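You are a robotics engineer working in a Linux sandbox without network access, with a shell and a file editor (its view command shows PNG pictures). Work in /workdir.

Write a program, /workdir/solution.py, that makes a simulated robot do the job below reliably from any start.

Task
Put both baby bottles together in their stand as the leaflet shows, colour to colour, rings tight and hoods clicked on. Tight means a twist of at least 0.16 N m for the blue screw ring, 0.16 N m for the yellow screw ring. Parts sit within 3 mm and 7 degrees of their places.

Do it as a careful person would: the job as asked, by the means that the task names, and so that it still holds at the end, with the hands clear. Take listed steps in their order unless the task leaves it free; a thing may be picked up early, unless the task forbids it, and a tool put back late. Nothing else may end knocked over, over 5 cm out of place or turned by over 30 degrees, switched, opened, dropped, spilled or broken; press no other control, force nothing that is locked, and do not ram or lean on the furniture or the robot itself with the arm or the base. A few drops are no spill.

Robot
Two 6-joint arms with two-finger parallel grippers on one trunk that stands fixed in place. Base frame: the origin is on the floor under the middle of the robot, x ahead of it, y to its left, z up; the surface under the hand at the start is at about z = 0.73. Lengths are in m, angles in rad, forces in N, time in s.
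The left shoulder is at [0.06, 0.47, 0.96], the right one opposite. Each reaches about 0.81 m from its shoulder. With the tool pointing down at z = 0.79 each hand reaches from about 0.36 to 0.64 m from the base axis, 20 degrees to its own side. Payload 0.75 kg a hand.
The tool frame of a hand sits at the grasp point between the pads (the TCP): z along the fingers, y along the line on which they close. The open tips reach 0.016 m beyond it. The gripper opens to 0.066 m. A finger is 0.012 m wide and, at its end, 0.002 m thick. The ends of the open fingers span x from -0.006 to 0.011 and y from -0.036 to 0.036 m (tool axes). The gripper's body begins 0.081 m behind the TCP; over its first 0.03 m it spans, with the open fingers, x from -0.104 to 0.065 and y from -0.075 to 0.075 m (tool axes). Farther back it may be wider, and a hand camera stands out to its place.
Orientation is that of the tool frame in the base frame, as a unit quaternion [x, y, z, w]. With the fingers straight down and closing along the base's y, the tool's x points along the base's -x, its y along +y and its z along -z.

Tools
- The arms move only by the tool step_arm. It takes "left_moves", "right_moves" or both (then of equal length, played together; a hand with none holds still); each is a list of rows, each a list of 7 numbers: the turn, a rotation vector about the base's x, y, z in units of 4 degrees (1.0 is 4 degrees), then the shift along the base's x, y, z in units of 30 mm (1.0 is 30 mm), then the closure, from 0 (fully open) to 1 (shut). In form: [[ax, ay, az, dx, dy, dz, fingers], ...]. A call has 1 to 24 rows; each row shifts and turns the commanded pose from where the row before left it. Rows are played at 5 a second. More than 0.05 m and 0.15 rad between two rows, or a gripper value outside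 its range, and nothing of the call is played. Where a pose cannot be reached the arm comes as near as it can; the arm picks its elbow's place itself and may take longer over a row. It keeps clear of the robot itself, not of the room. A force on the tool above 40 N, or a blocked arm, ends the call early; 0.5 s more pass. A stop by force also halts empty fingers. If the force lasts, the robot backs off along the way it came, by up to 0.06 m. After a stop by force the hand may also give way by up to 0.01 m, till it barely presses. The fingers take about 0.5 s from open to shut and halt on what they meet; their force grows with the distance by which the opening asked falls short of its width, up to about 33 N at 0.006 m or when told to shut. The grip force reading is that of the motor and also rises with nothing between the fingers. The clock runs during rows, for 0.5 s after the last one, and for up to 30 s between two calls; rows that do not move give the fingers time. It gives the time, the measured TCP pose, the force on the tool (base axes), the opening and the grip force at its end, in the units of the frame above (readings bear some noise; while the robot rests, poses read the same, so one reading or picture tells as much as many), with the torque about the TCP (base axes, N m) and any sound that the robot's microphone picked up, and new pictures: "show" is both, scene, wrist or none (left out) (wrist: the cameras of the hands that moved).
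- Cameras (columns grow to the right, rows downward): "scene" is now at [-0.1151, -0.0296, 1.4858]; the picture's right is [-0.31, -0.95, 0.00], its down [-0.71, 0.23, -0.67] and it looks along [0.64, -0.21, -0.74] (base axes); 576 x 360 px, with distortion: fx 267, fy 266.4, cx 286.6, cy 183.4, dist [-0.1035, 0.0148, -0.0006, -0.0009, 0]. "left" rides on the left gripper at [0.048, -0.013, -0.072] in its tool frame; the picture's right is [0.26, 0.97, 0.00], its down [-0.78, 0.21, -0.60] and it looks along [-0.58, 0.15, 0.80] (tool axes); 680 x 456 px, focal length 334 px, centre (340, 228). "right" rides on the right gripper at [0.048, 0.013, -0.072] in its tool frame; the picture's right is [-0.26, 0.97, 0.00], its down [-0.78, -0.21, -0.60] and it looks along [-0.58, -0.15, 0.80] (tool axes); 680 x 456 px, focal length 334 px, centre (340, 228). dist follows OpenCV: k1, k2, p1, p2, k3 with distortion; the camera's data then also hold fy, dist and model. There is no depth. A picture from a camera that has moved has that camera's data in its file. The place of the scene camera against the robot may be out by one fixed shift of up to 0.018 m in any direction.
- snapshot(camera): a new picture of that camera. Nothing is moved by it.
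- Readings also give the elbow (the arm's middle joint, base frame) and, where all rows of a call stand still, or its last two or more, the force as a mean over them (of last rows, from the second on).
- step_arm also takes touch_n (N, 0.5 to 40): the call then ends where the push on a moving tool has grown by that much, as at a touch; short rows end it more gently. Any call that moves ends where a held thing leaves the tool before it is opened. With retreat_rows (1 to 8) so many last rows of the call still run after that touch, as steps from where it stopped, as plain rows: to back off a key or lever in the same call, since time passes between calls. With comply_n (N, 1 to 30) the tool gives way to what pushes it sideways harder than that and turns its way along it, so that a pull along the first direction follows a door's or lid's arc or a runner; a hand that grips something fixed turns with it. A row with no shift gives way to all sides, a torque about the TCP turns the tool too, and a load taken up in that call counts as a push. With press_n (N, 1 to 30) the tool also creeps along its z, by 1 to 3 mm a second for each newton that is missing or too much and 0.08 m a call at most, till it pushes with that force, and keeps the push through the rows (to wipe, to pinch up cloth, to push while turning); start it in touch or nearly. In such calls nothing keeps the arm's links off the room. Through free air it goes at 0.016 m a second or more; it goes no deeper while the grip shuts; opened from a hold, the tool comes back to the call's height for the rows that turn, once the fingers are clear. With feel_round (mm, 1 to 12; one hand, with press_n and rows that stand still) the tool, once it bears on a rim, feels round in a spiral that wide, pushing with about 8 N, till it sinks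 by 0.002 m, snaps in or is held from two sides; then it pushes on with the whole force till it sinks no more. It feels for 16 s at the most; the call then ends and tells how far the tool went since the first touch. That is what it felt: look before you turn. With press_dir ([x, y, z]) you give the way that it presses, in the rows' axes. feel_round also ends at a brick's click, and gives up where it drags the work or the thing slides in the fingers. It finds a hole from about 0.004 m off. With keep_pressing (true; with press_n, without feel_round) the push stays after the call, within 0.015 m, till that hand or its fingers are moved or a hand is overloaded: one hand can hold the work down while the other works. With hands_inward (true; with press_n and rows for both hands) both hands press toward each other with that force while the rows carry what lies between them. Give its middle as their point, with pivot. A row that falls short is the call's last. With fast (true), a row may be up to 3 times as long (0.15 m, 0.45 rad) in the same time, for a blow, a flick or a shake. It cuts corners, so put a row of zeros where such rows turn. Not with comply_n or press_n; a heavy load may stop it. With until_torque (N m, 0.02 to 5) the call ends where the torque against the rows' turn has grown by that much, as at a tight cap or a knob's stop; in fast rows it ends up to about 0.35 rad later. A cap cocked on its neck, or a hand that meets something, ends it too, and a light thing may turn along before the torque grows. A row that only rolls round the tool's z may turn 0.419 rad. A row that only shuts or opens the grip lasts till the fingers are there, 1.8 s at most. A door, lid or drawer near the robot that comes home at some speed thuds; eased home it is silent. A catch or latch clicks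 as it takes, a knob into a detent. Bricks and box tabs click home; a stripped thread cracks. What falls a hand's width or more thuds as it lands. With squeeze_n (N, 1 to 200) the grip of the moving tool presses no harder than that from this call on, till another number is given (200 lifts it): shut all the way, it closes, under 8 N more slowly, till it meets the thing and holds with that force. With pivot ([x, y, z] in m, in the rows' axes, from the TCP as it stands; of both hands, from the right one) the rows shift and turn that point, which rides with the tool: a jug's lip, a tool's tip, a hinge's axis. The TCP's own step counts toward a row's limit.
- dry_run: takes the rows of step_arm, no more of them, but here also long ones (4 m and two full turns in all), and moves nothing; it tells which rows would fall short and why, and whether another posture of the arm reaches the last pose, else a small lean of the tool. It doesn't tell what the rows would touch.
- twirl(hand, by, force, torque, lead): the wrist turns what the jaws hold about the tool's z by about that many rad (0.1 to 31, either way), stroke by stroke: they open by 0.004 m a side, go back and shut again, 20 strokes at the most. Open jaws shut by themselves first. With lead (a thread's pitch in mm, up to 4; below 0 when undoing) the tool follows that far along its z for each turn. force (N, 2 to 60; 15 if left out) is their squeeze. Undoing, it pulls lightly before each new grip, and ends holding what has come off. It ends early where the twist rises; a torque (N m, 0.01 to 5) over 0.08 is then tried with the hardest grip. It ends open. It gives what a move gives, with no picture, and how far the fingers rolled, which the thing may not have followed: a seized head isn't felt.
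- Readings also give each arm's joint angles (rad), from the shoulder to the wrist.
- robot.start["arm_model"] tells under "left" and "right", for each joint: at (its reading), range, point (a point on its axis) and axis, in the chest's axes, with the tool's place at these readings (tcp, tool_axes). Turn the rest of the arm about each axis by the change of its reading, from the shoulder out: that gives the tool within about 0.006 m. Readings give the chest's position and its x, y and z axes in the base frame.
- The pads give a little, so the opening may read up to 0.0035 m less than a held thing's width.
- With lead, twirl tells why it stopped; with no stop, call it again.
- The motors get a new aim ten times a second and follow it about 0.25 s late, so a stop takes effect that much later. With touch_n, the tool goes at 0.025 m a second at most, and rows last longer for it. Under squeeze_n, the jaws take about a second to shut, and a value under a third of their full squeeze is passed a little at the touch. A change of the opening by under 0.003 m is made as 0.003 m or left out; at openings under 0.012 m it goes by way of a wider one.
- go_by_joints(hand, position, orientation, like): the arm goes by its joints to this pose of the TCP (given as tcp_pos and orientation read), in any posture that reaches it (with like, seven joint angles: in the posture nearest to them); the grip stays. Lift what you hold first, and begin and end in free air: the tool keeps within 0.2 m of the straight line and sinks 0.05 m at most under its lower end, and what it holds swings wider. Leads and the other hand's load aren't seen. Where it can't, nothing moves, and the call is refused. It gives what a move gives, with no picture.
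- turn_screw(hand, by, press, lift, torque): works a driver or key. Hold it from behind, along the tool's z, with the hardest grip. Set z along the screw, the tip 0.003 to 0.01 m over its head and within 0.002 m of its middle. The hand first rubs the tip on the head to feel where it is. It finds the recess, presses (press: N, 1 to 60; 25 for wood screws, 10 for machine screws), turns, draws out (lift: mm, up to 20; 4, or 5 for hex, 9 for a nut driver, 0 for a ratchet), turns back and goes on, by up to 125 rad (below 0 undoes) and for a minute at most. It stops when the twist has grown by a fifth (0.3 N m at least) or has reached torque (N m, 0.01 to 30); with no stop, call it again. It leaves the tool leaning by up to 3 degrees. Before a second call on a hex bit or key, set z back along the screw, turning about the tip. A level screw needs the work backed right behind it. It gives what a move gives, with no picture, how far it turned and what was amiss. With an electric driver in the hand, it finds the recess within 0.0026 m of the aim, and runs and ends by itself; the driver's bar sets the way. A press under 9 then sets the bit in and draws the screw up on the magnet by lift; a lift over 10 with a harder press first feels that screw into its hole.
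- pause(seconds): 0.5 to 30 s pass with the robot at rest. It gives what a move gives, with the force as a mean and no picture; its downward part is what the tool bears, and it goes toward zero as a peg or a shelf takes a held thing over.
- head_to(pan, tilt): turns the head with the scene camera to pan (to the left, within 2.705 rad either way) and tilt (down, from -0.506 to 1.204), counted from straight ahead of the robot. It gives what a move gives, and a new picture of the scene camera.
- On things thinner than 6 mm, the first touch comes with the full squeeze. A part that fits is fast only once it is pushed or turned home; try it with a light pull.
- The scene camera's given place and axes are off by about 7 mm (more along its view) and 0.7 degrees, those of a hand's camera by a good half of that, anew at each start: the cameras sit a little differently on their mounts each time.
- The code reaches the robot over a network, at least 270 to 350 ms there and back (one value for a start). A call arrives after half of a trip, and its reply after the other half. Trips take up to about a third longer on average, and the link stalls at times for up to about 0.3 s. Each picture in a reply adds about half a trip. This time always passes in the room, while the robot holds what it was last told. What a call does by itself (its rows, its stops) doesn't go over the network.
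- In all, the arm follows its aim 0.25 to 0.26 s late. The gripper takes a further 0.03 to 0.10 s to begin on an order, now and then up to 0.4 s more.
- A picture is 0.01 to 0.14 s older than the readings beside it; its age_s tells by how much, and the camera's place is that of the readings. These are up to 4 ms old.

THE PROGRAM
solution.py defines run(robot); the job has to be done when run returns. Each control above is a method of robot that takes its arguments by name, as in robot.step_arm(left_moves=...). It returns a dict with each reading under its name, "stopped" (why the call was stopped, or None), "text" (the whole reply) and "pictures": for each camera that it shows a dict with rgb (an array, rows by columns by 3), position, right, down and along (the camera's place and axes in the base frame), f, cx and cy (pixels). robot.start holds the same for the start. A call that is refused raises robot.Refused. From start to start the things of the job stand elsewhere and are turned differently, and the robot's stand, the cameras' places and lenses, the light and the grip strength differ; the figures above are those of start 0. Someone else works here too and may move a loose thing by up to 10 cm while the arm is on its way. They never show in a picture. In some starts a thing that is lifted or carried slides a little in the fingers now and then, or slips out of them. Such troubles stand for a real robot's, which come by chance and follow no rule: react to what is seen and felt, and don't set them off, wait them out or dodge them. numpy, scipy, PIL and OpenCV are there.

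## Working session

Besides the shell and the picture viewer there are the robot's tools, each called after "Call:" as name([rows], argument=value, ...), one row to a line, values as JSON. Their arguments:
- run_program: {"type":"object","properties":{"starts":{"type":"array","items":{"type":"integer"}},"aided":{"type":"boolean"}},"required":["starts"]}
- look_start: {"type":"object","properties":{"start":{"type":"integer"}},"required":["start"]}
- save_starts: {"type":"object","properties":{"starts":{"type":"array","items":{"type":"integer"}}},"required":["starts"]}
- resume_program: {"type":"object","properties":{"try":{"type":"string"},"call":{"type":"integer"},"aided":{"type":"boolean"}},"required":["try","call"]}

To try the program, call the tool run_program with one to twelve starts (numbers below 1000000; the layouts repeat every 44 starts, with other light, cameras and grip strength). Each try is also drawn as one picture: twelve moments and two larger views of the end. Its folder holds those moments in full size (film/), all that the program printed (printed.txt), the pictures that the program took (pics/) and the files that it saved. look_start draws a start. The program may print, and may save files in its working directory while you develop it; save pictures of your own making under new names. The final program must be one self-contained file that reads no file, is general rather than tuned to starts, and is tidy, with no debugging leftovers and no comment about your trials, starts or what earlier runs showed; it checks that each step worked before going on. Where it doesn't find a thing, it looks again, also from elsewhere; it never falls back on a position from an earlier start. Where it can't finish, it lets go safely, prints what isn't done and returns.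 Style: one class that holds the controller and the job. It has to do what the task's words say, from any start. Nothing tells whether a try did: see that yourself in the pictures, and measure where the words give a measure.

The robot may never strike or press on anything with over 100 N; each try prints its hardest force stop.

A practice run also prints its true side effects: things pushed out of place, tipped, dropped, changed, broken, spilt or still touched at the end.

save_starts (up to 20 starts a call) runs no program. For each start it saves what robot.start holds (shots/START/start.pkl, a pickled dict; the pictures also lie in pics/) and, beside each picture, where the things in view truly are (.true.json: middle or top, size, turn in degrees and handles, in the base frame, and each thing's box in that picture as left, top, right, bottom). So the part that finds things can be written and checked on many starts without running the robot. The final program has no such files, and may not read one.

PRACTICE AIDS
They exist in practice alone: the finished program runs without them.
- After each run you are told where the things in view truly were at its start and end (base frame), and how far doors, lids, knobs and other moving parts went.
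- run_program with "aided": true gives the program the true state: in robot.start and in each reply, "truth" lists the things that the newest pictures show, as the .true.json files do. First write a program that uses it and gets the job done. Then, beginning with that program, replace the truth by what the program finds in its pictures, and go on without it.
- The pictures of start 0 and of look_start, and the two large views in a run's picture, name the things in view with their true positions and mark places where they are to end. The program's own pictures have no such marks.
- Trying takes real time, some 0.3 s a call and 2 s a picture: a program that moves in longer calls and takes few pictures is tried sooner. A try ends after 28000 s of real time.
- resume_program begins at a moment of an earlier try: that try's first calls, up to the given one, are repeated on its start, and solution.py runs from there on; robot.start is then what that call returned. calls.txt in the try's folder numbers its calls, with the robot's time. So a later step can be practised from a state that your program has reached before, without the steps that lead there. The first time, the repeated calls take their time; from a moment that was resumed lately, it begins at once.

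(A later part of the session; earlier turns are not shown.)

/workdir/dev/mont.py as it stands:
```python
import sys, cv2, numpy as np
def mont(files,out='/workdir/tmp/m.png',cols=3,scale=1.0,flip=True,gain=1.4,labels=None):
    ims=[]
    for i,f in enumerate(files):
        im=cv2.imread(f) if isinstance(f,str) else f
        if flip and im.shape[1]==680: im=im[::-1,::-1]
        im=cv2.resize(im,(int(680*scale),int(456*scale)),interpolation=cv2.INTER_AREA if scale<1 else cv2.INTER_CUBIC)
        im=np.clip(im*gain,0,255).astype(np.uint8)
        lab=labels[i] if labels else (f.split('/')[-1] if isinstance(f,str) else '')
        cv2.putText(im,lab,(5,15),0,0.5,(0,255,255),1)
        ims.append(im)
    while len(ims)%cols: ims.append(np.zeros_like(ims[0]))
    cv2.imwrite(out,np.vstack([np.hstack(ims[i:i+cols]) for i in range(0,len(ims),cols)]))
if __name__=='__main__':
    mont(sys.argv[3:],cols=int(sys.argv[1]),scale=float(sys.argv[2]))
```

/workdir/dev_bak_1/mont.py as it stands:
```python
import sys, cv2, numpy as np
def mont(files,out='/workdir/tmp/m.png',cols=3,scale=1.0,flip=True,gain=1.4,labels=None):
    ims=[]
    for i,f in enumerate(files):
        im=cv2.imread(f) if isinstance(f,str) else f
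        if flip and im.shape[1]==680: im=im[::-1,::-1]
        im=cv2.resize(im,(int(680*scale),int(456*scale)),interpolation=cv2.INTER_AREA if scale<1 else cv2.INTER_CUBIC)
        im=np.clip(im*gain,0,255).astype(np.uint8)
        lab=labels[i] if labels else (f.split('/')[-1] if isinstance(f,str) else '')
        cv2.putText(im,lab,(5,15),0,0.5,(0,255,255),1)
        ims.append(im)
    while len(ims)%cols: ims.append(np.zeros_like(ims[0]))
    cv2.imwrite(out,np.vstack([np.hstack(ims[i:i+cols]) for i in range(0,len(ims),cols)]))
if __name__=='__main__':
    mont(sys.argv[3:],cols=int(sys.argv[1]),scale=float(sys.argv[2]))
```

Call:
run_program(starts=[0,13,3,5,7,20,30,41], aided=true)

```text
start 0: the program ran to its end; ended at 557 s after 228 calls; force stops 0; side effects: none; picture: runs/034_start0/film.png
truly, at the start (base frame, m): blue baby bottle middle [0.466, -0.013, 0.796], turned -61.0 degrees; bottle teat middle [0.339, -0.103, 0.764], turned 94.0 degrees; yellow baby bottle middle [0.465, -0.388, 0.796], turned 48.0 degrees; bottle teat middle [0.551, -0.147, 0.764], turned -139.0 degrees; blue screw ring middle [0.313, -0.388, 0.75], turned 42.0 degrees; blue bottle hood middle [0.43, 0.067, 0.764], turned 90.0 degrees; yellow screw ring middle [0.333, -0.008, 0.75], turned 71.0 degrees; yellow bottle hood middle [0.431, -0.49, 0.754], turned 66.0 degrees; green draining board middle [0.42, -0.165, 0.735], turned -90.0 degrees; bottle stand middle [0.45, -0.165, 0.759], turned -90.0 degrees
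truly, at the end (base frame, m): blue baby bottle middle [0.452, -0.109, 0.804], turned -61.0 degrees; bottle teat middle [0.339, -0.103, 0.764], turned 94.0 degrees; yellow baby bottle middle [0.498, -0.348, 0.796], turned 46.0 degrees; bottle teat middle [0.551, -0.147, 0.764], turned -139.0 degrees; blue screw ring middle [0.313, -0.388, 0.75], turned 42.0 degrees; blue bottle hood middle [0.43, 0.067, 0.764], turned 90.0 degrees; yellow screw ring middle [0.333, -0.008, 0.75], turned 71.0 degrees; yellow bottle hood middle [0.431, -0.49, 0.754], turned 66.0 degrees
Trouble: the stand isn't where it was
Trouble: the stand isn't where it was
Trouble: the stand isn't where it was
Trouble: the stand isn't where it was
Trouble: the stand isn't where it was
Trouble: the stand isn't where it was
Not done: put the bottle for the yellow socket in place; put the teat for the blue socket in place; put the teat for the yellow socket in place; put the ring for the blue socket in place; tighten the blue ring; put the ring for the yellow socket in place; tighten the yellow ring; put the hood for the blue socket in place; click the blue hood on; put the hood for the yellow socket in place; click the yellow hood on

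start 13: the program ran to its end; ended at 555 s after 231 calls; force stops 0; side effects: none; picture: runs/034_start13/film.png
truly, at the start (base frame, m): blue baby bottle middle [0.5, 0.098, 0.796], turned 70.0 degrees; bottle teat middle [0.304, -0.075, 0.764], turned 80.0 degrees; yellow baby bottle middle [0.455, -0.256, 0.796], turned -105.0 degrees; bottle teat middle [0.495, -0.089, 0.764], turned -43.0 degrees; blue screw ring middle [0.308, -0.265, 0.75], turned 42.0 degrees; blue bottle hood middle [0.38, 0.167, 0.764], turned 90.0 degrees; yellow screw ring middle [0.274, -0.168, 0.75], turned 61.0 degrees; yellow bottle hood middle [0.386, -0.344, 0.764], turned -92.0 degrees; bottle stand middle [0.4, -0.065, 0.759], turned -90.0 degrees; green draining board middle [0.37, -0.065, 0.735], turned -90.0 degrees
truly, at the end (base frame, m): blue baby bottle middle [0.402, -0.013, 0.804], turned 55.0 degrees; bottle teat middle [0.304, -0.075, 0.764], turned 80.0 degrees; yellow baby bottle middle [0.447, -0.248, 0.796], turned -105.0 degrees; bottle teat middle [0.495, -0.089, 0.764], turned -43.0 degrees; blue screw ring middle [0.308, -0.265, 0.75], turned 42.0 degrees; blue bottle hood middle [0.38, 0.167, 0.764], turned 90.0 degrees; yellow screw ring middle [0.274, -0.168, 0.75], turned 61.0 degrees; yellow bottle hood middle [0.386, -0.344, 0.764], turned -92.0 degrees
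Trouble: the stand isn't where it was
Trouble: the stand isn't where it was
Trouble: the stand isn't where it was
Trouble: the stand isn't where it was
Trouble: the stand isn't where it was
Trouble: the stand isn't where it was
Not done: put the bottle for the yellow socket in place; put the teat for the blue socket in place; put the teat for the yellow socket in place; put the ring for the blue socket in place; tighten the blue ring; put the ring for the yellow socket in place; tighten the yellow ring; put the hood for the blue socket in place; click the blue hood on; put the hood for the yellow socket in place; click the yellow hood on

start 3: the program ran to its end; ended at 572 s after 227 calls; force stops 0; side effects: none; picture: runs/034_start3/film.png
truly, at the start (base frame, m): blue baby bottle middle [0.312, 0.1, 0.796], turned -92.0 degrees; bottle teat middle [0.406, -0.318, 0.754], turned 158.0 degrees; yellow baby bottle middle [0.479, -0.208, 0.796], turned 21.0 degrees; bottle teat middle [0.327, 0.013, 0.764], turned -150.0 degrees; blue screw ring middle [0.359, -0.193, 0.75], turned -89.0 degrees; blue bottle hood middle [0.374, 0.22, 0.764], turned -162.0 degrees; yellow screw ring middle [0.42, 0.146, 0.75], turned -179.0 degrees; yellow bottle hood middle [0.314, -0.074, 0.764], turned -3.0 degrees; bottle stand middle [0.45, -0.015, 0.759], turned -90.0 degrees; green draining board middle [0.42, -0.015, 0.735], turned -90.0 degrees; bottle leaflet middle [0.714, 0.059, 0.863], turned -82.0 degrees
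truly, at the end (base frame, m): blue baby bottle middle [0.451, 0.039, 0.804], turned -77.0 degrees; bottle teat middle [0.406, -0.318, 0.754], turned 158.0 degrees; yellow baby bottle middle [0.459, -0.239, 0.796], turned 23.0 degrees; bottle teat middle [0.327, 0.013, 0.764], turned -150.0 degrees; blue screw ring middle [0.359, -0.193, 0.75], turned -89.0 degrees; blue bottle hood middle [0.374, 0.22, 0.764], turned -162.0 degrees; yellow screw ring middle [0.42, 0.146, 0.75], turned -179.0 degrees; yellow bottle hood middle [0.314, -0.074, 0.764], turned -2.0 degrees
Trouble: the stand isn't where it was
Trouble: the stand isn't where it was
Trouble: the stand isn't where it was
Trouble: the stand isn't where it was
Trouble: the stand isn't where it was
Trouble: the stand isn't where it was
Not done: put the bottle for the yellow socket in place; put the teat for the blue socket in place; put the teat for the yellow socket in place; put the ring for the blue socket in place; tighten the blue ring; put the ring for the yellow socket in place; tighten the yellow ring; put the hood for the blue socket in place; click the blue hood on; put the hood for the yellow socket in place; click the yellow hood on

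start 5: the program ran to its end; ended at 581 s after 235 calls; force stops 0; side effects: none; picture: runs/034_start5/film.png
truly, at the start (base frame, m): blue baby bottle middle [0.55, 0.053, 0.796], turned -131.0 degrees; bottle teat middle [0.36, -0.313, 0.759], turned 142.0 degrees; yellow baby bottle middle [0.335, -0.092, 0.796], turned -109.0 degrees; bottle teat middle [0.352, 0.039, 0.764], turned 154.0 degrees; blue screw ring middle [0.402, -0.209, 0.75], turned 130.0 degrees; blue bottle hood middle [0.481, 0.163, 0.764], turned -36.0 degrees; yellow screw ring middle [0.33, 0.215, 0.75], turned -113.0 degrees; yellow bottle hood middle [0.499, -0.284, 0.764], turned -152.0 degrees; bottle stand middle [0.45, -0.015, 0.759], turned -90.0 degrees; green draining board middle [0.42, -0.015, 0.735], turned -90.0 degrees
truly, at the end (base frame, m): blue baby bottle middle [0.451, 0.039, 0.804], turned -131.0 degrees; bottle teat middle [0.36, -0.313, 0.759], turned 142.0 degrees; yellow baby bottle middle [0.305, -0.056, 0.796], turned -109.0 degrees; bottle teat middle [0.352, 0.039, 0.764], turned 154.0 degrees; blue screw ring middle [0.402, -0.209, 0.75], turned 130.0 degrees; blue bottle hood middle [0.481, 0.163, 0.764], turned -36.0 degrees; yellow screw ring middle [0.33, 0.215, 0.75], turned -113.0 degrees; yellow bottle hood middle [0.499, -0.284, 0.764], turned -152.0 degrees
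Trouble: the stand isn't where it was
Trouble: the stand isn't where it was
Trouble: the stand isn't where it was
Trouble: the stand isn't where it was
Trouble: the stand isn't where it was
Trouble: the stand isn't where it was
Not done: put the bottle for the yellow socket in place; put the teat for the blue socket in place; put the teat for the yellow socket in place; put the ring for the blue socket in place; tighten the blue ring; put the ring for the yellow socket in place; tighten the yellow ring; put the hood for the blue socket in place; click the blue hood on; put the hood for the yellow socket in place; click the yellow hood on

start 7: the program ran to its end; ended at 617 s after 254 calls; force stops 0; side effects: none; picture: runs/034_start7/film.png
truly, at the start (base frame, m): blue baby bottle middle [0.507, 0.204, 0.796], turned 132.0 degrees; bottle teat middle [0.545, 0.024, 0.764], turned -111.0 degrees; yellow baby bottle middle [0.534, -0.233, 0.796], turned -113.0 degrees; bottle teat middle [0.324, 0.069, 0.764], turned 12.0 degrees; blue screw ring middle [0.346, -0.305, 0.748], turned -66.0 degrees; blue bottle hood middle [0.416, 0.169, 0.764], turned 95.0 degrees; yellow screw ring middle [0.33, -0.001, 0.75], turned 174.0 degrees; yellow bottle hood middle [0.428, -0.328, 0.754], turned -1.0 degrees; green draining board middle [0.42, -0.015, 0.735], turned -90.0 degrees; bottle stand middle [0.45, -0.015, 0.759], turned -90.0 degrees
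truly, at the end (base frame, m): blue baby bottle middle [0.451, 0.038, 0.804], turned 116.0 degrees; bottle teat middle [0.306, -0.078, 0.764], turned -139.0 degrees; yellow baby bottle middle [0.496, -0.198, 0.796], turned -112.0 degrees; bottle teat middle [0.324, 0.069, 0.764], turned 13.0 degrees; blue screw ring middle [0.346, -0.305, 0.748], turned -67.0 degrees; blue bottle hood middle [0.416, 0.169, 0.764], turned 95.0 degrees; yellow screw ring middle [0.33, -0.001, 0.75], turned 174.0 degrees; yellow bottle hood middle [0.428, -0.328, 0.754], turned -1.0 degrees
Trouble: the stand isn't where it was
Trouble: the stand isn't where it was
Trouble: the stand isn't where it was
Trouble: the stand isn't where it was
Trouble: the stand isn't where it was
Trouble: the stand isn't where it was
Not done: put the bottle for the yellow socket in place; put the teat for the blue socket in place; put the teat for the yellow socket in place; put the ring for the blue socket in place; tighten the blue ring; put the ring for the yellow socket in place; tighten the yellow ring; put the hood for the blue socket in place; click the blue hood on; put the hood for the yellow socket in place; click the yellow hood on

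start 20: the program ran to its end; ended at 558 s after 237 calls; force stops 0; side effects: none; picture: runs/034_start20/film.png
truly, at the start (base frame, m): blue baby bottle middle [0.506, 0.027, 0.796], turned 12.0 degrees; bottle teat middle [0.294, -0.075, 0.764], turned 157.0 degrees; yellow baby bottle middle [0.497, -0.205, 0.796], turned -161.0 degrees; bottle teat middle [0.296, 0.119, 0.764], turned -164.0 degrees; blue screw ring middle [0.443, -0.321, 0.75], turned -24.0 degrees; blue bottle hood middle [0.473, 0.173, 0.764], turned -94.0 degrees; yellow screw ring middle [0.504, -0.064, 0.75], turned 137.0 degrees; yellow bottle hood middle [0.344, -0.37, 0.759], turned -142.0 degrees; green draining board middle [0.37, -0.065, 0.735], turned -90.0 degrees; bottle stand middle [0.4, -0.065, 0.759], turned -90.0 degrees; bottle leaflet middle [0.702, -0.048, 0.863], turned -91.0 degrees
truly, at the end (base frame, m): blue baby bottle middle [0.4, -0.012, 0.804], turned 11.0 degrees; bottle teat middle [0.294, -0.075, 0.764], turned 157.0 degrees; yellow baby bottle middle [0.256, -0.146, 0.796], turned -121.0 degrees; bottle teat middle [0.296, 0.119, 0.764], turned -164.0 degrees; blue screw ring middle [0.443, -0.321, 0.75], turned -24.0 degrees; blue bottle hood middle [0.473, 0.173, 0.764], turned -94.0 degrees; yellow screw ring middle [0.504, -0.064, 0.75], turned 137.0 degrees; yellow bottle hood middle [0.344, -0.37, 0.759], turned -142.0 degrees
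Trouble: the stand isn't where it was
Trouble: the stand isn't where it was
Trouble: the stand isn't where it was
Trouble: the stand isn't where it was
Trouble: the stand isn't where it was
Trouble: the stand isn't where it was
Not done: put the bottle for the yellow socket in place; put the teat for the blue socket in place; put the teat for the yellow socket in place; put the ring for the blue socket in place; tighten the blue ring; put the ring for the yellow socket in place; tighten the yellow ring; put the hood for the blue socket in place; click the blue hood on; put the hood for the yellow socket in place; click the yellow hood on

start 30: the program ran to its end; ended at 751 s after 301 calls; force stops 0; side effects: none; picture: runs/034_start30/film.png
truly, at the start (base frame, m): blue baby bottle middle [0.391, 0.087, 0.796], turned 123.0 degrees; bottle teat middle [0.448, -0.223, 0.764], turned 149.0 degrees; yellow baby bottle middle [0.505, -0.02, 0.796], turned -139.0 degrees; bottle teat middle [0.283, -0.315, 0.764], turned 147.0 degrees; blue screw ring middle [0.301, -0.161, 0.75], turned 30.0 degrees; blue bottle hood middle [0.38, 0.167, 0.764], turned 90.0 degrees; yellow screw ring middle [0.483, 0.161, 0.75], turned -137.0 degrees; yellow bottle hood middle [0.425, -0.339, 0.764], turned 170.0 degrees; bottle stand middle [0.4, -0.065, 0.759], turned -90.0 degrees; green draining board middle [0.37, -0.065, 0.735], turned -90.0 degrees; bottle leaflet middle [0.693, -0.13, 0.863], turned -100.0 degrees
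truly, at the end (base frame, m): blue baby bottle middle [0.401, -0.009, 0.804], turned 91.0 degrees; bottle teat middle [0.448, -0.223, 0.764], turned 149.0 degrees; yellow baby bottle middle [0.293, -0.043, 0.796], turned -164.0 degrees; bottle teat middle [0.283, -0.315, 0.764], turned 147.0 degrees; blue screw ring middle [0.301, -0.161, 0.75], turned 30.0 degrees; blue bottle hood middle [0.38, 0.167, 0.764], turned 90.0 degrees; yellow screw ring middle [0.483, 0.161, 0.75], turned -137.0 degrees; yellow bottle hood middle [0.425, -0.339, 0.764], turned 169.0 degrees
Trouble: the stand isn't where it was
Trouble: the stand isn't where it was
Trouble: the blue bottle isn't seen clearly in the fingers
Trouble: the stand isn't where it was
Trouble: the stand isn't where it was
Trouble: the stand isn't where it was
Trouble: the stand isn't where it was
Trouble: the stand isn't where it was
Trouble: the yellow bottle isn't seen clearly in the fingers
Not done: put the bottle for the yellow socket in place; put the teat for the blue socket in place; put the teat for the yellow socket in place; put the ring for the blue socket in place; tighten the blue ring; put the ring for the yellow socket in place; tighten the yellow ring; put the hood for the blue socket in place; click the blue hood on; put the hood for the yellow socket in place; click the yellow hood on

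start 41: the program ran to its end; ended at 570 s after 229 calls; force stops 0; side effects: none; picture: runs/034_start41/film.png
truly, at the start (base frame, m): blue baby bottle middle [0.551, -0.068, 0.796], turned 11.0 degrees; bottle teat middle [0.356, -0.201, 0.764], turned -15.0 degrees; yellow baby bottle middle [0.531, -0.294, 0.796], turned -128.0 degrees; bottle teat middle [0.615, -0.151, 0.744], turned 32.0 degrees; blue screw ring middle [0.316, -0.303, 0.75], turned -131.0 degrees; blue bottle hood middle [0.381, 0.106, 0.764], turned -134.0 degrees; yellow screw ring middle [0.325, 0.01, 0.75], turned 40.0 degrees; yellow bottle hood middle [0.423, -0.303, 0.764], turned 39.0 degrees; green draining board middle [0.42, -0.115, 0.735], turned -90.0 degrees; bottle stand middle [0.45, -0.115, 0.759], turned -90.0 degrees; bottle leaflet middle [0.74, -0.187, 0.863], turned -83.0 degrees
truly, at the end (base frame, m): blue baby bottle middle [0.45, -0.06, 0.804], turned 6.0 degrees; bottle teat middle [0.356, -0.201, 0.764], turned -15.0 degrees; yellow baby bottle middle [0.536, -0.338, 0.796], turned -120.0 degrees; bottle teat middle [0.615, -0.151, 0.744], turned 32.0 degrees; blue screw ring middle [0.316, -0.303, 0.75], turned -131.0 degrees; blue bottle hood middle [0.381, 0.106, 0.764], turned -134.0 degrees; yellow screw ring middle [0.325, 0.01, 0.75], turned 40.0 degrees; yellow bottle hood middle [0.423, -0.303, 0.764], turned 39.0 degrees
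Trouble: the stand isn't where it was
Trouble: the stand isn't where it was
Trouble: the stand isn't where it was
Trouble: the stand isn't where it was
Trouble: the stand isn't where it was
Trouble: the stand isn't where it was
Not done: put the bottle for the yellow socket in place; put the teat for the blue socket in place; put the teat for the yellow socket in place; put the ring for the blue socket in place; tighten the blue ring; put the ring for the yellow socket in place; tighten the yellow ring; put the hood for the blue socket in place; click the blue hood on; put the hood for the yellow socket in place; click the yellow hood on
```

```bash
cd /workdir; grep -v "guess\|confirm \|lower \|settle\|turn [0-9]" runs/034_start0/notes.txt | cut -c1-220 | head -70; sed -n 250,316p dev/p3.py
```

```text
== look at the table  call 0 t=0.0 cpu 0
calibrate green board 0.97 white stand 0.94 blue bottle 0.92 yellow bottle 0.94 tan teat 0.90 tan teat 0.90 blue ring 0.87 yellow ring 0.89 blue hood 0.97 yellow hood 0.95
calibrate green board 0.97 white stand 0.94 blue bottle 0.92 yellow bottle 0.94 tan teat 0.90 tan teat 0.90 blue ring 0.87 yellow ring 0.89 blue hood 0.97 yellow hood 0.95
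== put the bottle for the blue socket in place  call 46 t=129.0 cpu 18
   plan blue bottle->blue right lean 0.20 cost 0.19+0.05 from [ 0.47  -0.013  0.74 ] to [ 0.454 -0.11   0.747] tilt 0.00 early False
      near blue bottle 0.98 moved [-0.4 -0.2  1.1]
      lowered miss [-0.5 -0.1 -0.7] F [1.2, 1.1, 2.9] w 0.066
      gripped 0.0528 19.1
      held 0.86 w 0.0528 foot [13.2  0.  72.2] -> [12.8  0.2 72.4] axis [-0.199  0.    -0.98 ] -> [-0.188  0.002 -0.982]
   plan blue bottle->blue right lean 0.19 cost 0.00+0.04 from [ 0.462 -0.021  0.743] to [ 0.454 -0.11   0.747] tilt 0.00 early False
      held 0.88 w 0.0528 foot [12.8  0.2 72.4] -> [12.2  0.2 72.5] axis [-0.188  0.002 -0.982] -> [-0.173  0.005 -0.985]
      held 0.89 w 0.0528 foot [12.2  0.2 72.5] -> [12.5  0.2 72.4] axis [-0.173  0.005 -0.985] -> [-0.175  0.006 -0.985]
      stand 0.61 True moved [-0.4 -0.2  0. ] yaw -0.2
      held 0.84 w 0.0528 foot [12.5  0.2 72.4] -> [12.5  0.2 72.4] axis [-0.175  0.006 -0.985] -> [-0.174  0.005 -0.985]
      lined up 0.036 [ 0.4  0.6 -0.8] tilt 0.003 TRUE d [1. 0.] z 0.782 tilt 0 mine z 0.7826
      lowered miss [-1.2 -0.5 -1.3] F [1.8, 3.6, 8.8] w 0.0528
      held 0.90 w 0.0528 foot [12.5  0.2 72.4] -> [13.1  0.1 72.2] axis [-0.174  0.005 -0.985] -> [-0.182  0.007 -0.983]
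      lined up 0 [1.3 0.8 1.4] tilt 0.002 TRUE d [2. 0.] z 0.748 tilt 0 mine z 0.7487
      stand 0.83 True moved [ 0.5 -0.1  0.4] yaw 0.7
   on seat 0.88 [1.5 0.4 1.3] tilt 0.001 TRUE d [1. 0.] z 0.748 tilt 0 mine z 0.7491
== put the bottle for the yellow socket in place  call 81 t=216.4 cpu 20
   plan yellow bottle->yellow right lean 0.00 cost 0.01+0.01 from [ 0.468 -0.389  0.74 ] to [ 0.455 -0.22   0.748] tilt 0.00 early False
      near yellow bottle 0.95 moved [-0.3  0.1  0.7]
      lowered miss [0.2 0.4 0.7] F [-0.1, -0.2, 2.7] w 0.0658
      gripped 0.0530 18.4
      held 0.99 w 0.053 foot [-0.6  0.  72.3] -> [-0.2  0.3 72.7] axis [-0.  0. -1.] -> [-0.002  0.003 -1.   ]
   plan yellow bottle->yellow right lean 0.00 cost 0.00+0.01 from [ 0.458 -0.39   0.752] to [ 0.455 -0.22   0.748] tilt 0.00 early False
      held 0.83 w 0.053 foot [-0.2  0.3 72.7] -> [-0.3  0.3 72.7] axis [-0.002  0.003 -1.   ] -> [-0.001  0.003 -1.   ]
      held 0.85 w 0.053 foot [-0.3  0.3 72.7] -> [-0.2  0.3 72.7] axis [-0.001  0.003 -1.   ] -> [-0.001  0.004 -1.   ]
      stand 0.47 False moved [ 0.3  0.6 -0.1] yaw -0.5
  !! the stand isn't where it was t=261.7 calls=101
      held 0.70 w 0.053 foot [-0.2  0.3 72.7] -> [-0.2  0.4 72.7] axis [-0.001  0.004 -1.   ] -> [-0.002  0.003 -1.   ]
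   plan yellow bottle->yellow right lean 0.00 cost 0.00+0.01 from [ 0.298 -0.469  0.973] to [ 0.455 -0.22   0.748] tilt 0.00 early False
      held 0.87 w 0.053 foot [-0.2  0.4 72.7] -> [-0.3  0.4 72.7] axis [-0.002  0.003 -1.   ] -> [-0.001  0.003 -1.   ]
      held 0.85 w 0.053 foot [-0.3  0.4 72.7] -> [-0.2  0.3 72.7] axis [-0.001  0.003 -1.   ] -> [-0.001  0.003 -1.   ]
      stand 0.43 False moved [0.5 0.2 0.6] yaw -0.9
  !! the stand isn't where it was t=280.6 calls=108
      lowered miss [ 0.4  2.4 -0.6] F [-4.9, -4.9, 12.4] w 0.053
   plan yellow bottle->yellow right lean 0.00 cost 0.00+0.01 from [ 0.347 -0.188  0.741] to [ 0.455 -0.22   0.748] tilt 0.00 early False
      near yellow bottle 0.93 moved [0.4 0.1 0.4]
      lowered miss [0.1 0.6 0.7] F [0.6, 0.6, 2.5] w 0.066
      gripped 0.0528 18.2
      held 0.93 w 0.0528 foot [-1.1  0.  72.1] -> [-1.5  0.2 72.4] axis [-0.  0. -1.] -> [ 0.007  0.006 -1.   ]
   plan yellow bottle->yellow right lean 0.01 cost 0.00+0.01 from [ 0.341 -0.193  0.755] to [ 0.455 -0.22   0.748] tilt 0.00 early False
      held 0.88 w 0.0528 foot [-1.5  0.2 72.4] -> [-1.6  0.2 72.4] axis [ 0.007  0.006 -1.   ] -> [ 0.007  0.007 -1.   ]
      held 0.88 w 0.0528 foot [-1.6  0.2 72.4] -> [-1.5  0.1 72.4] axis [ 0.007  0.007 -1.   ] -> [ 0.007  0.007 -1.   ]
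      stand 0.45 False moved [0.4 0.3 0.9] yaw -0.7
  !! the stand isn't where it was t=344.9 calls=136
      lowered miss [-0.   0.2 -0.7] F [-0.1, 0.2, 8.8] w 0.0528
   plan yellow bottle->yellow right lean 0.00 cost 0.00+0.01 from [ 0.501 -0.349  0.741] to [ 0.455 -0.22   0.748] tilt 0.00 early False
      near yellow bottle 0.95 moved [0.7 0.2 0.1]
      lowered miss [ 0.1 -0.3  0.4] F [0.1, -0.7, 2.5] w 0.0658
      gripped 0.0530 18.9
      held 0.96 w 0.053 foot [ 0.6  0.  72.9] -> [-1.   0.5 73.1] axis [-0.  0. -1.] -> [ 0.016 -0.    -1.   ]
   plan yellow bottle->yellow right lean 0.02 cost 0.00+0.01 from [ 0.492 -0.351  0.749] to [ 0.455 -0.22   0.748] tilt 0.00 early False
      held 0.84 w 0.053 foot [-1.   0.5 73.1] -> [-1.1  0.6 73.1] axis [ 0.016 -0.    -1.   ] -> [ 0.017 -0.    -1.   ]
      held 0.87 w 0.053 foot [-1.1  0.6 73.1] -> [-1.1  0.5 73.1] axis [ 0.017 -0.    -1.   ] -> [ 0.016 -0.    -1.   ]
      stand 0.46 False moved [0.4 0.7 0.9] yaw -0.7
  !! the stand isn't where it was t=406.1 calls=163
      lowered miss [-1.2  0.1 -0.9] F [2.0, 0.1, 10.6] w 0.053
   plan yellow bottle->yellow right lean 0.00 cost 0.00+0.01 from [ 0.349 -0.186  0.741] to [ 0.455 -0.22   0.748] tilt 0.00 early False
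      near yellow bottle 0.96 moved [ 0.4 -0.3  0.3]
      lowered miss [-0.8  0.1 -0.1] F [1.0, -0.4, 2.6] w 0.066
      gripped 0.0530 19.6
      held 0.94 w 0.053 foot [ 0.1  0.  73.5] -> [ 0.1  0.5 73.7] axis [-0.  0. -1.] -> [ 0.003  0.    -1.   ]
   plan yellow bottle->yellow right lean 0.00 cost 0.00+0.01 from [ 0.343 -0.192  0.752] to [ 0.455 -0.22   0.748] tilt 0.00 early False
      held 0.91 w 0.053 foot [ 0.1  0.5 73.7] -> [-0.   0.6 73.7] axis [ 0.003  0.    -1.   ] -> [ 0.004 -0.    -1.   ]
      held 0.87 w 0.053 foot [-0.   0.6 73.7] -> [ 0.   0.5 73.7] axis [ 0.004 -0.    -1.   ] -> [ 0.004  0.    -1.   ]
      stand 0.42 False moved [0.4 0.4 0.8] yaw -0.8
  !! the stand isn't where it was t=473.7 calls=192
        self.close_on(hand, PARTS[part.kind], pose, part.R[:, 2], 3 if part.kind == "teat" else 1)
        arm.load, arm.grasp = part, ((self.tool(hand)[0] - part.p) @ part.R * [1, 0, 1], grasp[1])
        self.rise(hand, 0.025)

    def set_down(self, hand, frame):
        pose = compose(frame, self.arms[hand].grasp)
        self.settle(hand, raised(pose, 0.025), within=0.004)
        self.lower(hand, pose, 0.025, 0.003)
        self.let_go(hand)

    def set_aside(self, hand, frame):
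        part = self.arms[hand].load
        self.travel(hand, raised(compose(frame, self.arms[hand].grasp), 0.05))
        self.inspect(hand)
        self.set_down(hand, frame)
        part.p, part.R = frame

    def unload(self, hand):
        """Sets the held part down on a free spot, by feel."""
        arm = self.arms[hand]
        tables = [self.efforts([(hand, arm.grasp)], spot, self.others(arm.load)) for spot in self.spots(arm.load, True)]
        costs, frames = min(tables, key=lambda table: table[0][0], default=([np.inf], [None]))
        if costs[0] == np.inf:
            raise RuntimeError(f"there is no room for the {arm.load.name}")
        self.travel(hand, raised(compose(frames[0], arm.grasp), 0.05))
        self.set_down(hand, frames[0])

    def deliver(self, hand, colour, axes):
        """Lines the held part up over its seat, by eye, and lets it go once it has sunk into it."""
        arm = self.arms[hand]
        part, hold, self.sounds = arm.load, PARTS[arm.load.kind], ""

        def pose(height):
            return compose((self.seat(part, colour) + height * UP, axes), arm.grasp)

        def lined_up(height, within, tilt):
            self.inspect(hand)
            miss = part.p - self.seat(part, colour) - height * UP
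            self.note(f"      lined up {height} {np.round(miss * 1000, 1)} tilt {tilt_of(part.R):.3f} {self.true_offset(part, colour)}")  #D
            return np.linalg.norm(miss[:2]) < within and abs(miss[2]) < 0.0033 and tilt_of(part.R) < tilt

        self.check_stand(self.look_beside(hand, pose(hold.clear)))
        self.travel(hand, pose(hold.clear + 0.024))
        self.settle(hand, pose(hold.clear), invert(arm.grasp)[0], 0.004)
        for _ in range(3):
            self.settle(hand, pose(hold.gap), invert(arm.grasp)[0], hold.within)
            if lined_up(hold.gap, 1.5 * hold.within, 0.05):
                break
        if not (self.lower(hand, pose(0), hold.gap, 0.003) and lined_up(0, 0.005, 0.12)):
            self.rise(hand, hold.clear)
            self.unload(hand)
            raise RuntimeError(f"the {part.name} didn't go into its seat")
        self.let_go(hand)
        return self.on_seat(part, colour, [self.hand_view(hand)]) or self.on_seat(part, colour, self.study(part.p))

    def on_seat(self, part, colour, views):
        """Whether the pictures show the part in its seat; if so, it joins that bottle."""
        self.forget(part)
        self.things.append(part)
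        part.p, part.R = self.seat(part, colour), np.eye(3)
        self.find_stand(views)
        part.p = seat = self.seat(part, colour)
        share = self.refine(part, views, 0.0015, 0.05)
        miss = part.p - seat
        self.note(f"   on seat {share:.2f} {np.round(miss * 1000, 1)} tilt {tilt_of(part.R):.3f} {self.true_offset(part, colour)}")  #D
        self.sketch(views[0], "seat")  #D
        if share < 0.65 or np.linalg.norm(miss[:2]) > 0.0028 or abs(miss[2]) > 0.003 or tilt_of(part.R) > 0.07:
```

```bash
cd /workdir; for s in 13 3 5 30; do echo "--- $s"; grep "stand \|==\|!!" runs/034_start$s/notes.txt | cut -c1-160 | head -30; done; cat tmp/st.py tmp/sk.py
```

```text
--- 13
== look at the table  call 0 t=0.0 cpu 0
      guess white stand 0.87 [ 0.403 -0.073  0.74 ] 0.00
      guess white stand 0.46 [ 0.431 -0.082  0.74 ] 0.00
      guess white stand 0.43 [ 0.431 -0.065  0.74 ] 0.00
calibrate green board 0.95 white stand 0.94 blue bottle 0.93 yellow bottle 0.91 tan teat 0.92 tan teat 0.92 blue ring 0.86 yellow ring 0.85 blue hood 0.96 yello
calibrate green board 0.95 white stand 0.94 blue bottle 0.93 yellow bottle 0.92 tan teat 0.92 tan teat 0.92 blue ring 0.86 yellow ring 0.85 blue hood 0.96 yello
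== put the bottle for the blue socket in place  call 45 t=125.9 cpu 18
      confirm white stand (212, 257)
      stand 0.82 True moved [ 0.2 -0.2 -0.4] yaw 0.0
      stand 0.82 True moved [ 1.  -1.5  0.7] yaw -0.1
== put the bottle for the yellow socket in place  call 86 t=227.9 cpu 21
      confirm white stand (163, 234)
      stand 0.41 False moved [ 0.1 -0.1 -0.7] yaw -0.4
  !! the stand isn't where it was t=277.2 calls=107
      confirm white stand (167, 234)
      stand 0.40 False moved [ 0.3 -0.1 -0.7] yaw -0.4
  !! the stand isn't where it was t=296.7 calls=114
      confirm white stand (166, 234)
      stand 0.42 False moved [ 0.1  0.1 -0.6] yaw -0.4
  !! the stand isn't where it was t=355.8 calls=141
      confirm white stand (168, 234)
      stand 0.40 False moved [ 0.1 -0.  -0.7] yaw -0.3
  !! the stand isn't where it was t=415.4 calls=168
      confirm white stand (165, 234)
      stand 0.41 False moved [ 0.3 -0.  -0.7] yaw -0.5
  !! the stand isn't where it was t=473.9 calls=195
      confirm white stand (167, 234)
      stand 0.40 False moved [ 0.2  0.  -0.9] yaw -0.4
  !! the stand isn't where it was t=533.0 calls=222
--- 3
== look at the table  call 0 t=0.0 cpu 0
      guess white stand 0.78 [ 0.453 -0.025  0.74 ] 0.00
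      guess white stand 0.41 [0.439 0.083 0.74 ] 0.00
      guess white stand 0.42 [ 0.481 -0.018  0.74 ] 0.00
calibrate green board 0.98 white stand 0.94 blue bottle 0.95 yellow bottle 0.91 tan teat 0.87 tan teat 0.88 blue ring 0.88 yellow ring 0.87 blue hood 0.93 yello
calibrate green board 0.98 white stand 0.94 blue bottle 0.96 yellow bottle 0.91 tan teat 0.87 tan teat 0.88 blue ring 0.89 yellow ring 0.87 blue hood 0.93 yello
== put the bottle for the blue socket in place  call 45 t=129.6 cpu 16
      confirm white stand (200, 260)
      stand 0.84 True moved [-0.1 -0.1 -0. ] yaw -0.8
      stand 0.88 True moved [-0.3  0.3  1. ] yaw -0.0
== put the bottle for the yellow socket in place  call 80 t=220.6 cpu 19
      confirm white stand (159, 240)
      stand 0.44 False moved [ 0.8 -0.5  0.2] yaw -0.5
  !! the stand isn't where it was t=271.9 calls=101
      confirm white stand (167, 240)
      stand 0.48 False moved [ 0.9 -0.6  0.7] yaw -0.8
  !! the stand isn't where it was t=295.1 calls=110
      confirm white stand (165, 240)
      stand 0.43 False moved [ 0.8 -0.5 -0.4] yaw -0.4
  !! the stand isn't where it was t=358.2 calls=137
      confirm white stand (164, 240)
      stand 0.44 False moved [ 0.8 -0.3  0.3] yaw -0.7
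  !! the stand isn't where it was t=422.2 calls=164
      confirm white stand (162, 240)
      stand 0.46 False moved [ 1.1 -0.4  0.4] yaw -0.8
  !! the stand isn't where it was t=484.9 calls=191
      confirm white stand (167, 240)
      stand 0.47 False moved [ 1.  -0.3  0.4] yaw -0.8
  !! the stand isn't where it was t=548.5 calls=218
--- 5
== look at the table  call 0 t=0.0 cpu 0
      guess white stand 0.82 [ 0.443 -0.022  0.74 ] 0.00
      guess white stand 0.46 [ 0.415 -0.014  0.74 ] 0.00
      guess white stand 0.47 [ 0.471 -0.028  0.74 ] 0.00
calibrate green board 0.97 white stand 0.95 blue bottle 0.94 yellow bottle 0.91 tan teat 0.88 tan teat 0.80 blue ring 0.85 yellow ring 0.85 blue hood 0.98 yello
calibrate green board 0.97 white stand 0.95 blue bottle 0.94 yellow bottle 0.91 tan teat 0.88 tan teat 0.89 blue ring 0.85 yellow ring 0.85 blue hood 0.98 yello
== put the bottle for the blue socket in place  call 44 t=128.0 cpu 18
      confirm white stand (224, 253)
      stand 0.76 True moved [-0.1 -0.5  0.1] yaw -0.4
      stand 0.96 True moved [-0.3  0.4  0.6] yaw 0.2
== put the bottle for the yellow socket in place  call 83 t=227.4 cpu 21
      confirm white stand (171, 230)
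      stand 0.46 False moved [ 0.8 -0.5 -0.5] yaw 0.1
  !! the stand isn't where it was t=277.4 calls=104
      confirm white stand (181, 238)
      stand 0.47 False moved [ 0.7 -0.2 -0.5] yaw 0.0
  !! the stand isn't where it was t=300.6 calls=113
      confirm white stand (183, 238)
      stand 0.47 False moved [ 0.6 -0.4 -0.1] yaw -0.0
  !! the stand isn't where it was t=364.3 calls=141
      confirm white stand (179, 238)
      stand 0.46 False moved [ 0.5 -0.2 -0.3] yaw 0.1
  !! the stand isn't where it was t=427.7 calls=169
      confirm white stand (180, 238)
      stand 0.48 False moved [ 0.7 -0.3 -0.5] yaw -0.0
  !! the stand isn't where it was t=491.0 calls=197
      confirm white stand (180, 238)
      stand 0.51 False moved [ 0.7 -0.4 -0.6] yaw 0.0
  !! the stand isn't where it was t=554.7 calls=225
--- 30
== look at the table  call 0 t=0.0 cpu 0
      guess white stand 0.89 [ 0.387 -0.057  0.74 ] 0.00
calibrate green board 0.96 white stand 0.94 blue bottle 0.94 yellow bottle 0.93 tan teat 0.91 tan teat 0.92 blue ring 0.87 yellow ring 0.81 blue hood 0.98 yello
calibrate green board 0.96 white stand 0.94 blue bottle 0.94 yellow bottle 0.93 tan teat 0.90 tan teat 0.92 blue ring 0.87 yellow ring 0.81 blue hood 0.98 yello
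== put the bottle for the blue socket in place  call 44 t=124.1 cpu 19
      confirm white stand (232, 257)
      stand 0.48 False moved [ 0.  -0.  -0.3] yaw -0.1
  !! the stand isn't where it was t=181.1 calls=64
      confirm white stand (220, 247)
      stand 0.50 False moved [ 0.   0.  -0.3] yaw 0.0
  !! the stand isn't where it was t=204.5 calls=73
      confirm white stand (215, 252)
  !! the blue bottle isn't seen clearly in the fingers t=265.2 calls=99
      confirm white stand (215, 257)
      stand 0.67 True moved [-0.3 -0.7 -0.1] yaw -0.3
      stand 0.85 True moved [ 0.4 -0.3  0.2] yaw 0.8
== put the bottle for the yellow socket in place  call 146 t=374.9 cpu 26
      confirm white stand (196, 234)
      stand 0.40 False moved [-0.   0.9 -0.4] yaw -0.4
  !! the stand isn't where it was t=437.8 calls=172
      confirm white stand (193, 234)
      stand 0.40 False moved [ 0.2  1.1 -0.5] yaw -0.6
  !! the stand isn't where it was t=458.7 calls=179
      confirm white stand (194, 234)
      stand 0.39 False moved [ 0.1  1.3 -0.5] yaw -0.4
  !! the stand isn't where it was t=534.3 calls=209
      confirm white stand (193, 230)
      stand 0.49 False moved [-0.   0.7  0.5] yaw -0.2
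  !! the stand isn't where it was t=604.6 calls=239
      confirm white stand (188, 229)
import sys; sys.path.insert(0,'tmp')
from sk import *
from job import _true
rng=np.random.default_rng(0)
for run in sys.argv[1:]:
    off=None
    for f in sorted(glob.glob(f'runs/{run}/dbg/0*_held.pkl'))[::4]+sorted(glob.glob(f'runs/{run}/dbg/0*_ring.pkl'))[::2]:
        J,v=load(f); msg=[]; J.note=msg.append
        a=_true(J,'stand','',0)
        if not a: continue
        if off is None: off=(J.stand.p-a['centre'])*[1,1,0]; print(off)
        s=''
        for k in range(3):
            J.stand.p=np.r_[a['centre'][:2],BOARD_Z]+off+rng.normal(0,.003,3)*[1,1,0]; J.stand.R=about_z(np.radians(a['yaw']+90+rng.normal(0,1.5)))
            for c,st in J.stacks.items():
                b=_true(J,'ring',c,0)
                for i,pc in enumerate(st.pieces):
                    if i==2 and b: st.pieces[2]=(*pc[:2],UP*(b['foot_top_z'][0]-.748))
            J.find_stand([v])
            s+=' | '+msg[-1].split()[1]+f" {np.degrees(turn_of(J.stand.R)[2])-a['yaw']-90:.1f}"
            for c,st in J.stacks.items():
                b=_true(J,'bottle',c,0)
                if b: s+=f" {c[0]}{np.round((st.p-b['centre']-off)[:2]*1000,1)}"
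        print(f[-13:-4],s)
import sys; sys.path.insert(0,'dev')
from job import *
from mont import mont
import glob
def load(f):
    v,state=pickle.load(open(f,'rb'))
    v.rgb=cv2.imdecode(v.png,cv2.IMREAD_COLOR)
    v.image=(cv2.GaussianBlur(v.rgb.astype(np.float32),(0,0),0.7)*100).astype(np.uint16); v.maps=colour_maps(v.rgb)
    J=BottleJob.__new__(BottleJob); J.__dict__.update(state); J.note=print; J.truth=v.truth; J.sketch=lambda *a:None; J.rng=np.random.default_rng(0)
    return J,v
def draw(v,things,s=1,gain=1.3,only=None):
    im=np.clip(cv2.resize(v.rgb[...,::-1],None,fx=s,fy=s,interpolation=cv2.INTER_CUBIC)*gain,0,255).astype(np.uint8)
    for t in only or things:
        l=outline(v,t,things)
        for p,k in zip((l.pixels+.5)*s-.5,l.edge): cv2.circle(im,tuple(np.round(p*8).astype(int)),8,[(0,0,255),(0,255,0),(255,0,255)][k],-1,shift=3)
    return im
def files(run,calls):
    return [f for f in sorted(glob.glob(f'runs/{run}/dbg/0*.pkl')) if int(f.split('/')[-1][:4]) in calls]
if __name__=='__main__':
    fs=files(sys.argv[1],eval(sys.argv[2])); ims=[]
    for f in fs:
        J,v=load(f); ims.append(draw(v,J.things))
    cols=int(sys.argv[3]) if len(sys.argv)>3 else 2
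    mont(ims,cols=cols,scale=float(sys.argv[4]) if len(sys.argv)>4 else 1.0,gain=1.0,labels=[f.split('/')[-1] for f in fs])
```

```bash
cd /workdir; ls runs/034_start0/dbg | head -40; python3 tmp/sk.py 034_start0 "range(95,102)" 2 0.9
```

```text
0052_near.pkl
0064_held.pkl
0066_held.pkl
0066_stand.pkl
0068_held.pkl
0068_stand.pkl
0072_held.pkl
0077_held.pkl
0081_seat.pkl
0081_stand.pkl
0086_near.pkl
0097_held.pkl
0099_held.pkl
0099_stand.pkl
0101_held.pkl
0101_stand.pkl
0104_held.pkl
0106_held.pkl
0106_stand.pkl
0108_held.pkl
0108_stand.pkl
0121_near.pkl
0132_held.pkl
0134_held.pkl
0134_stand.pkl
0136_held.pkl
0136_stand.pkl
0148_near.pkl
0159_held.pkl
0161_held.pkl
0161_stand.pkl
0163_held.pkl
0163_stand.pkl
0176_near.pkl
0188_held.pkl
0190_held.pkl
0190_stand.pkl
0192_held.pkl
0192_stand.pkl
0204_near.pkl
```

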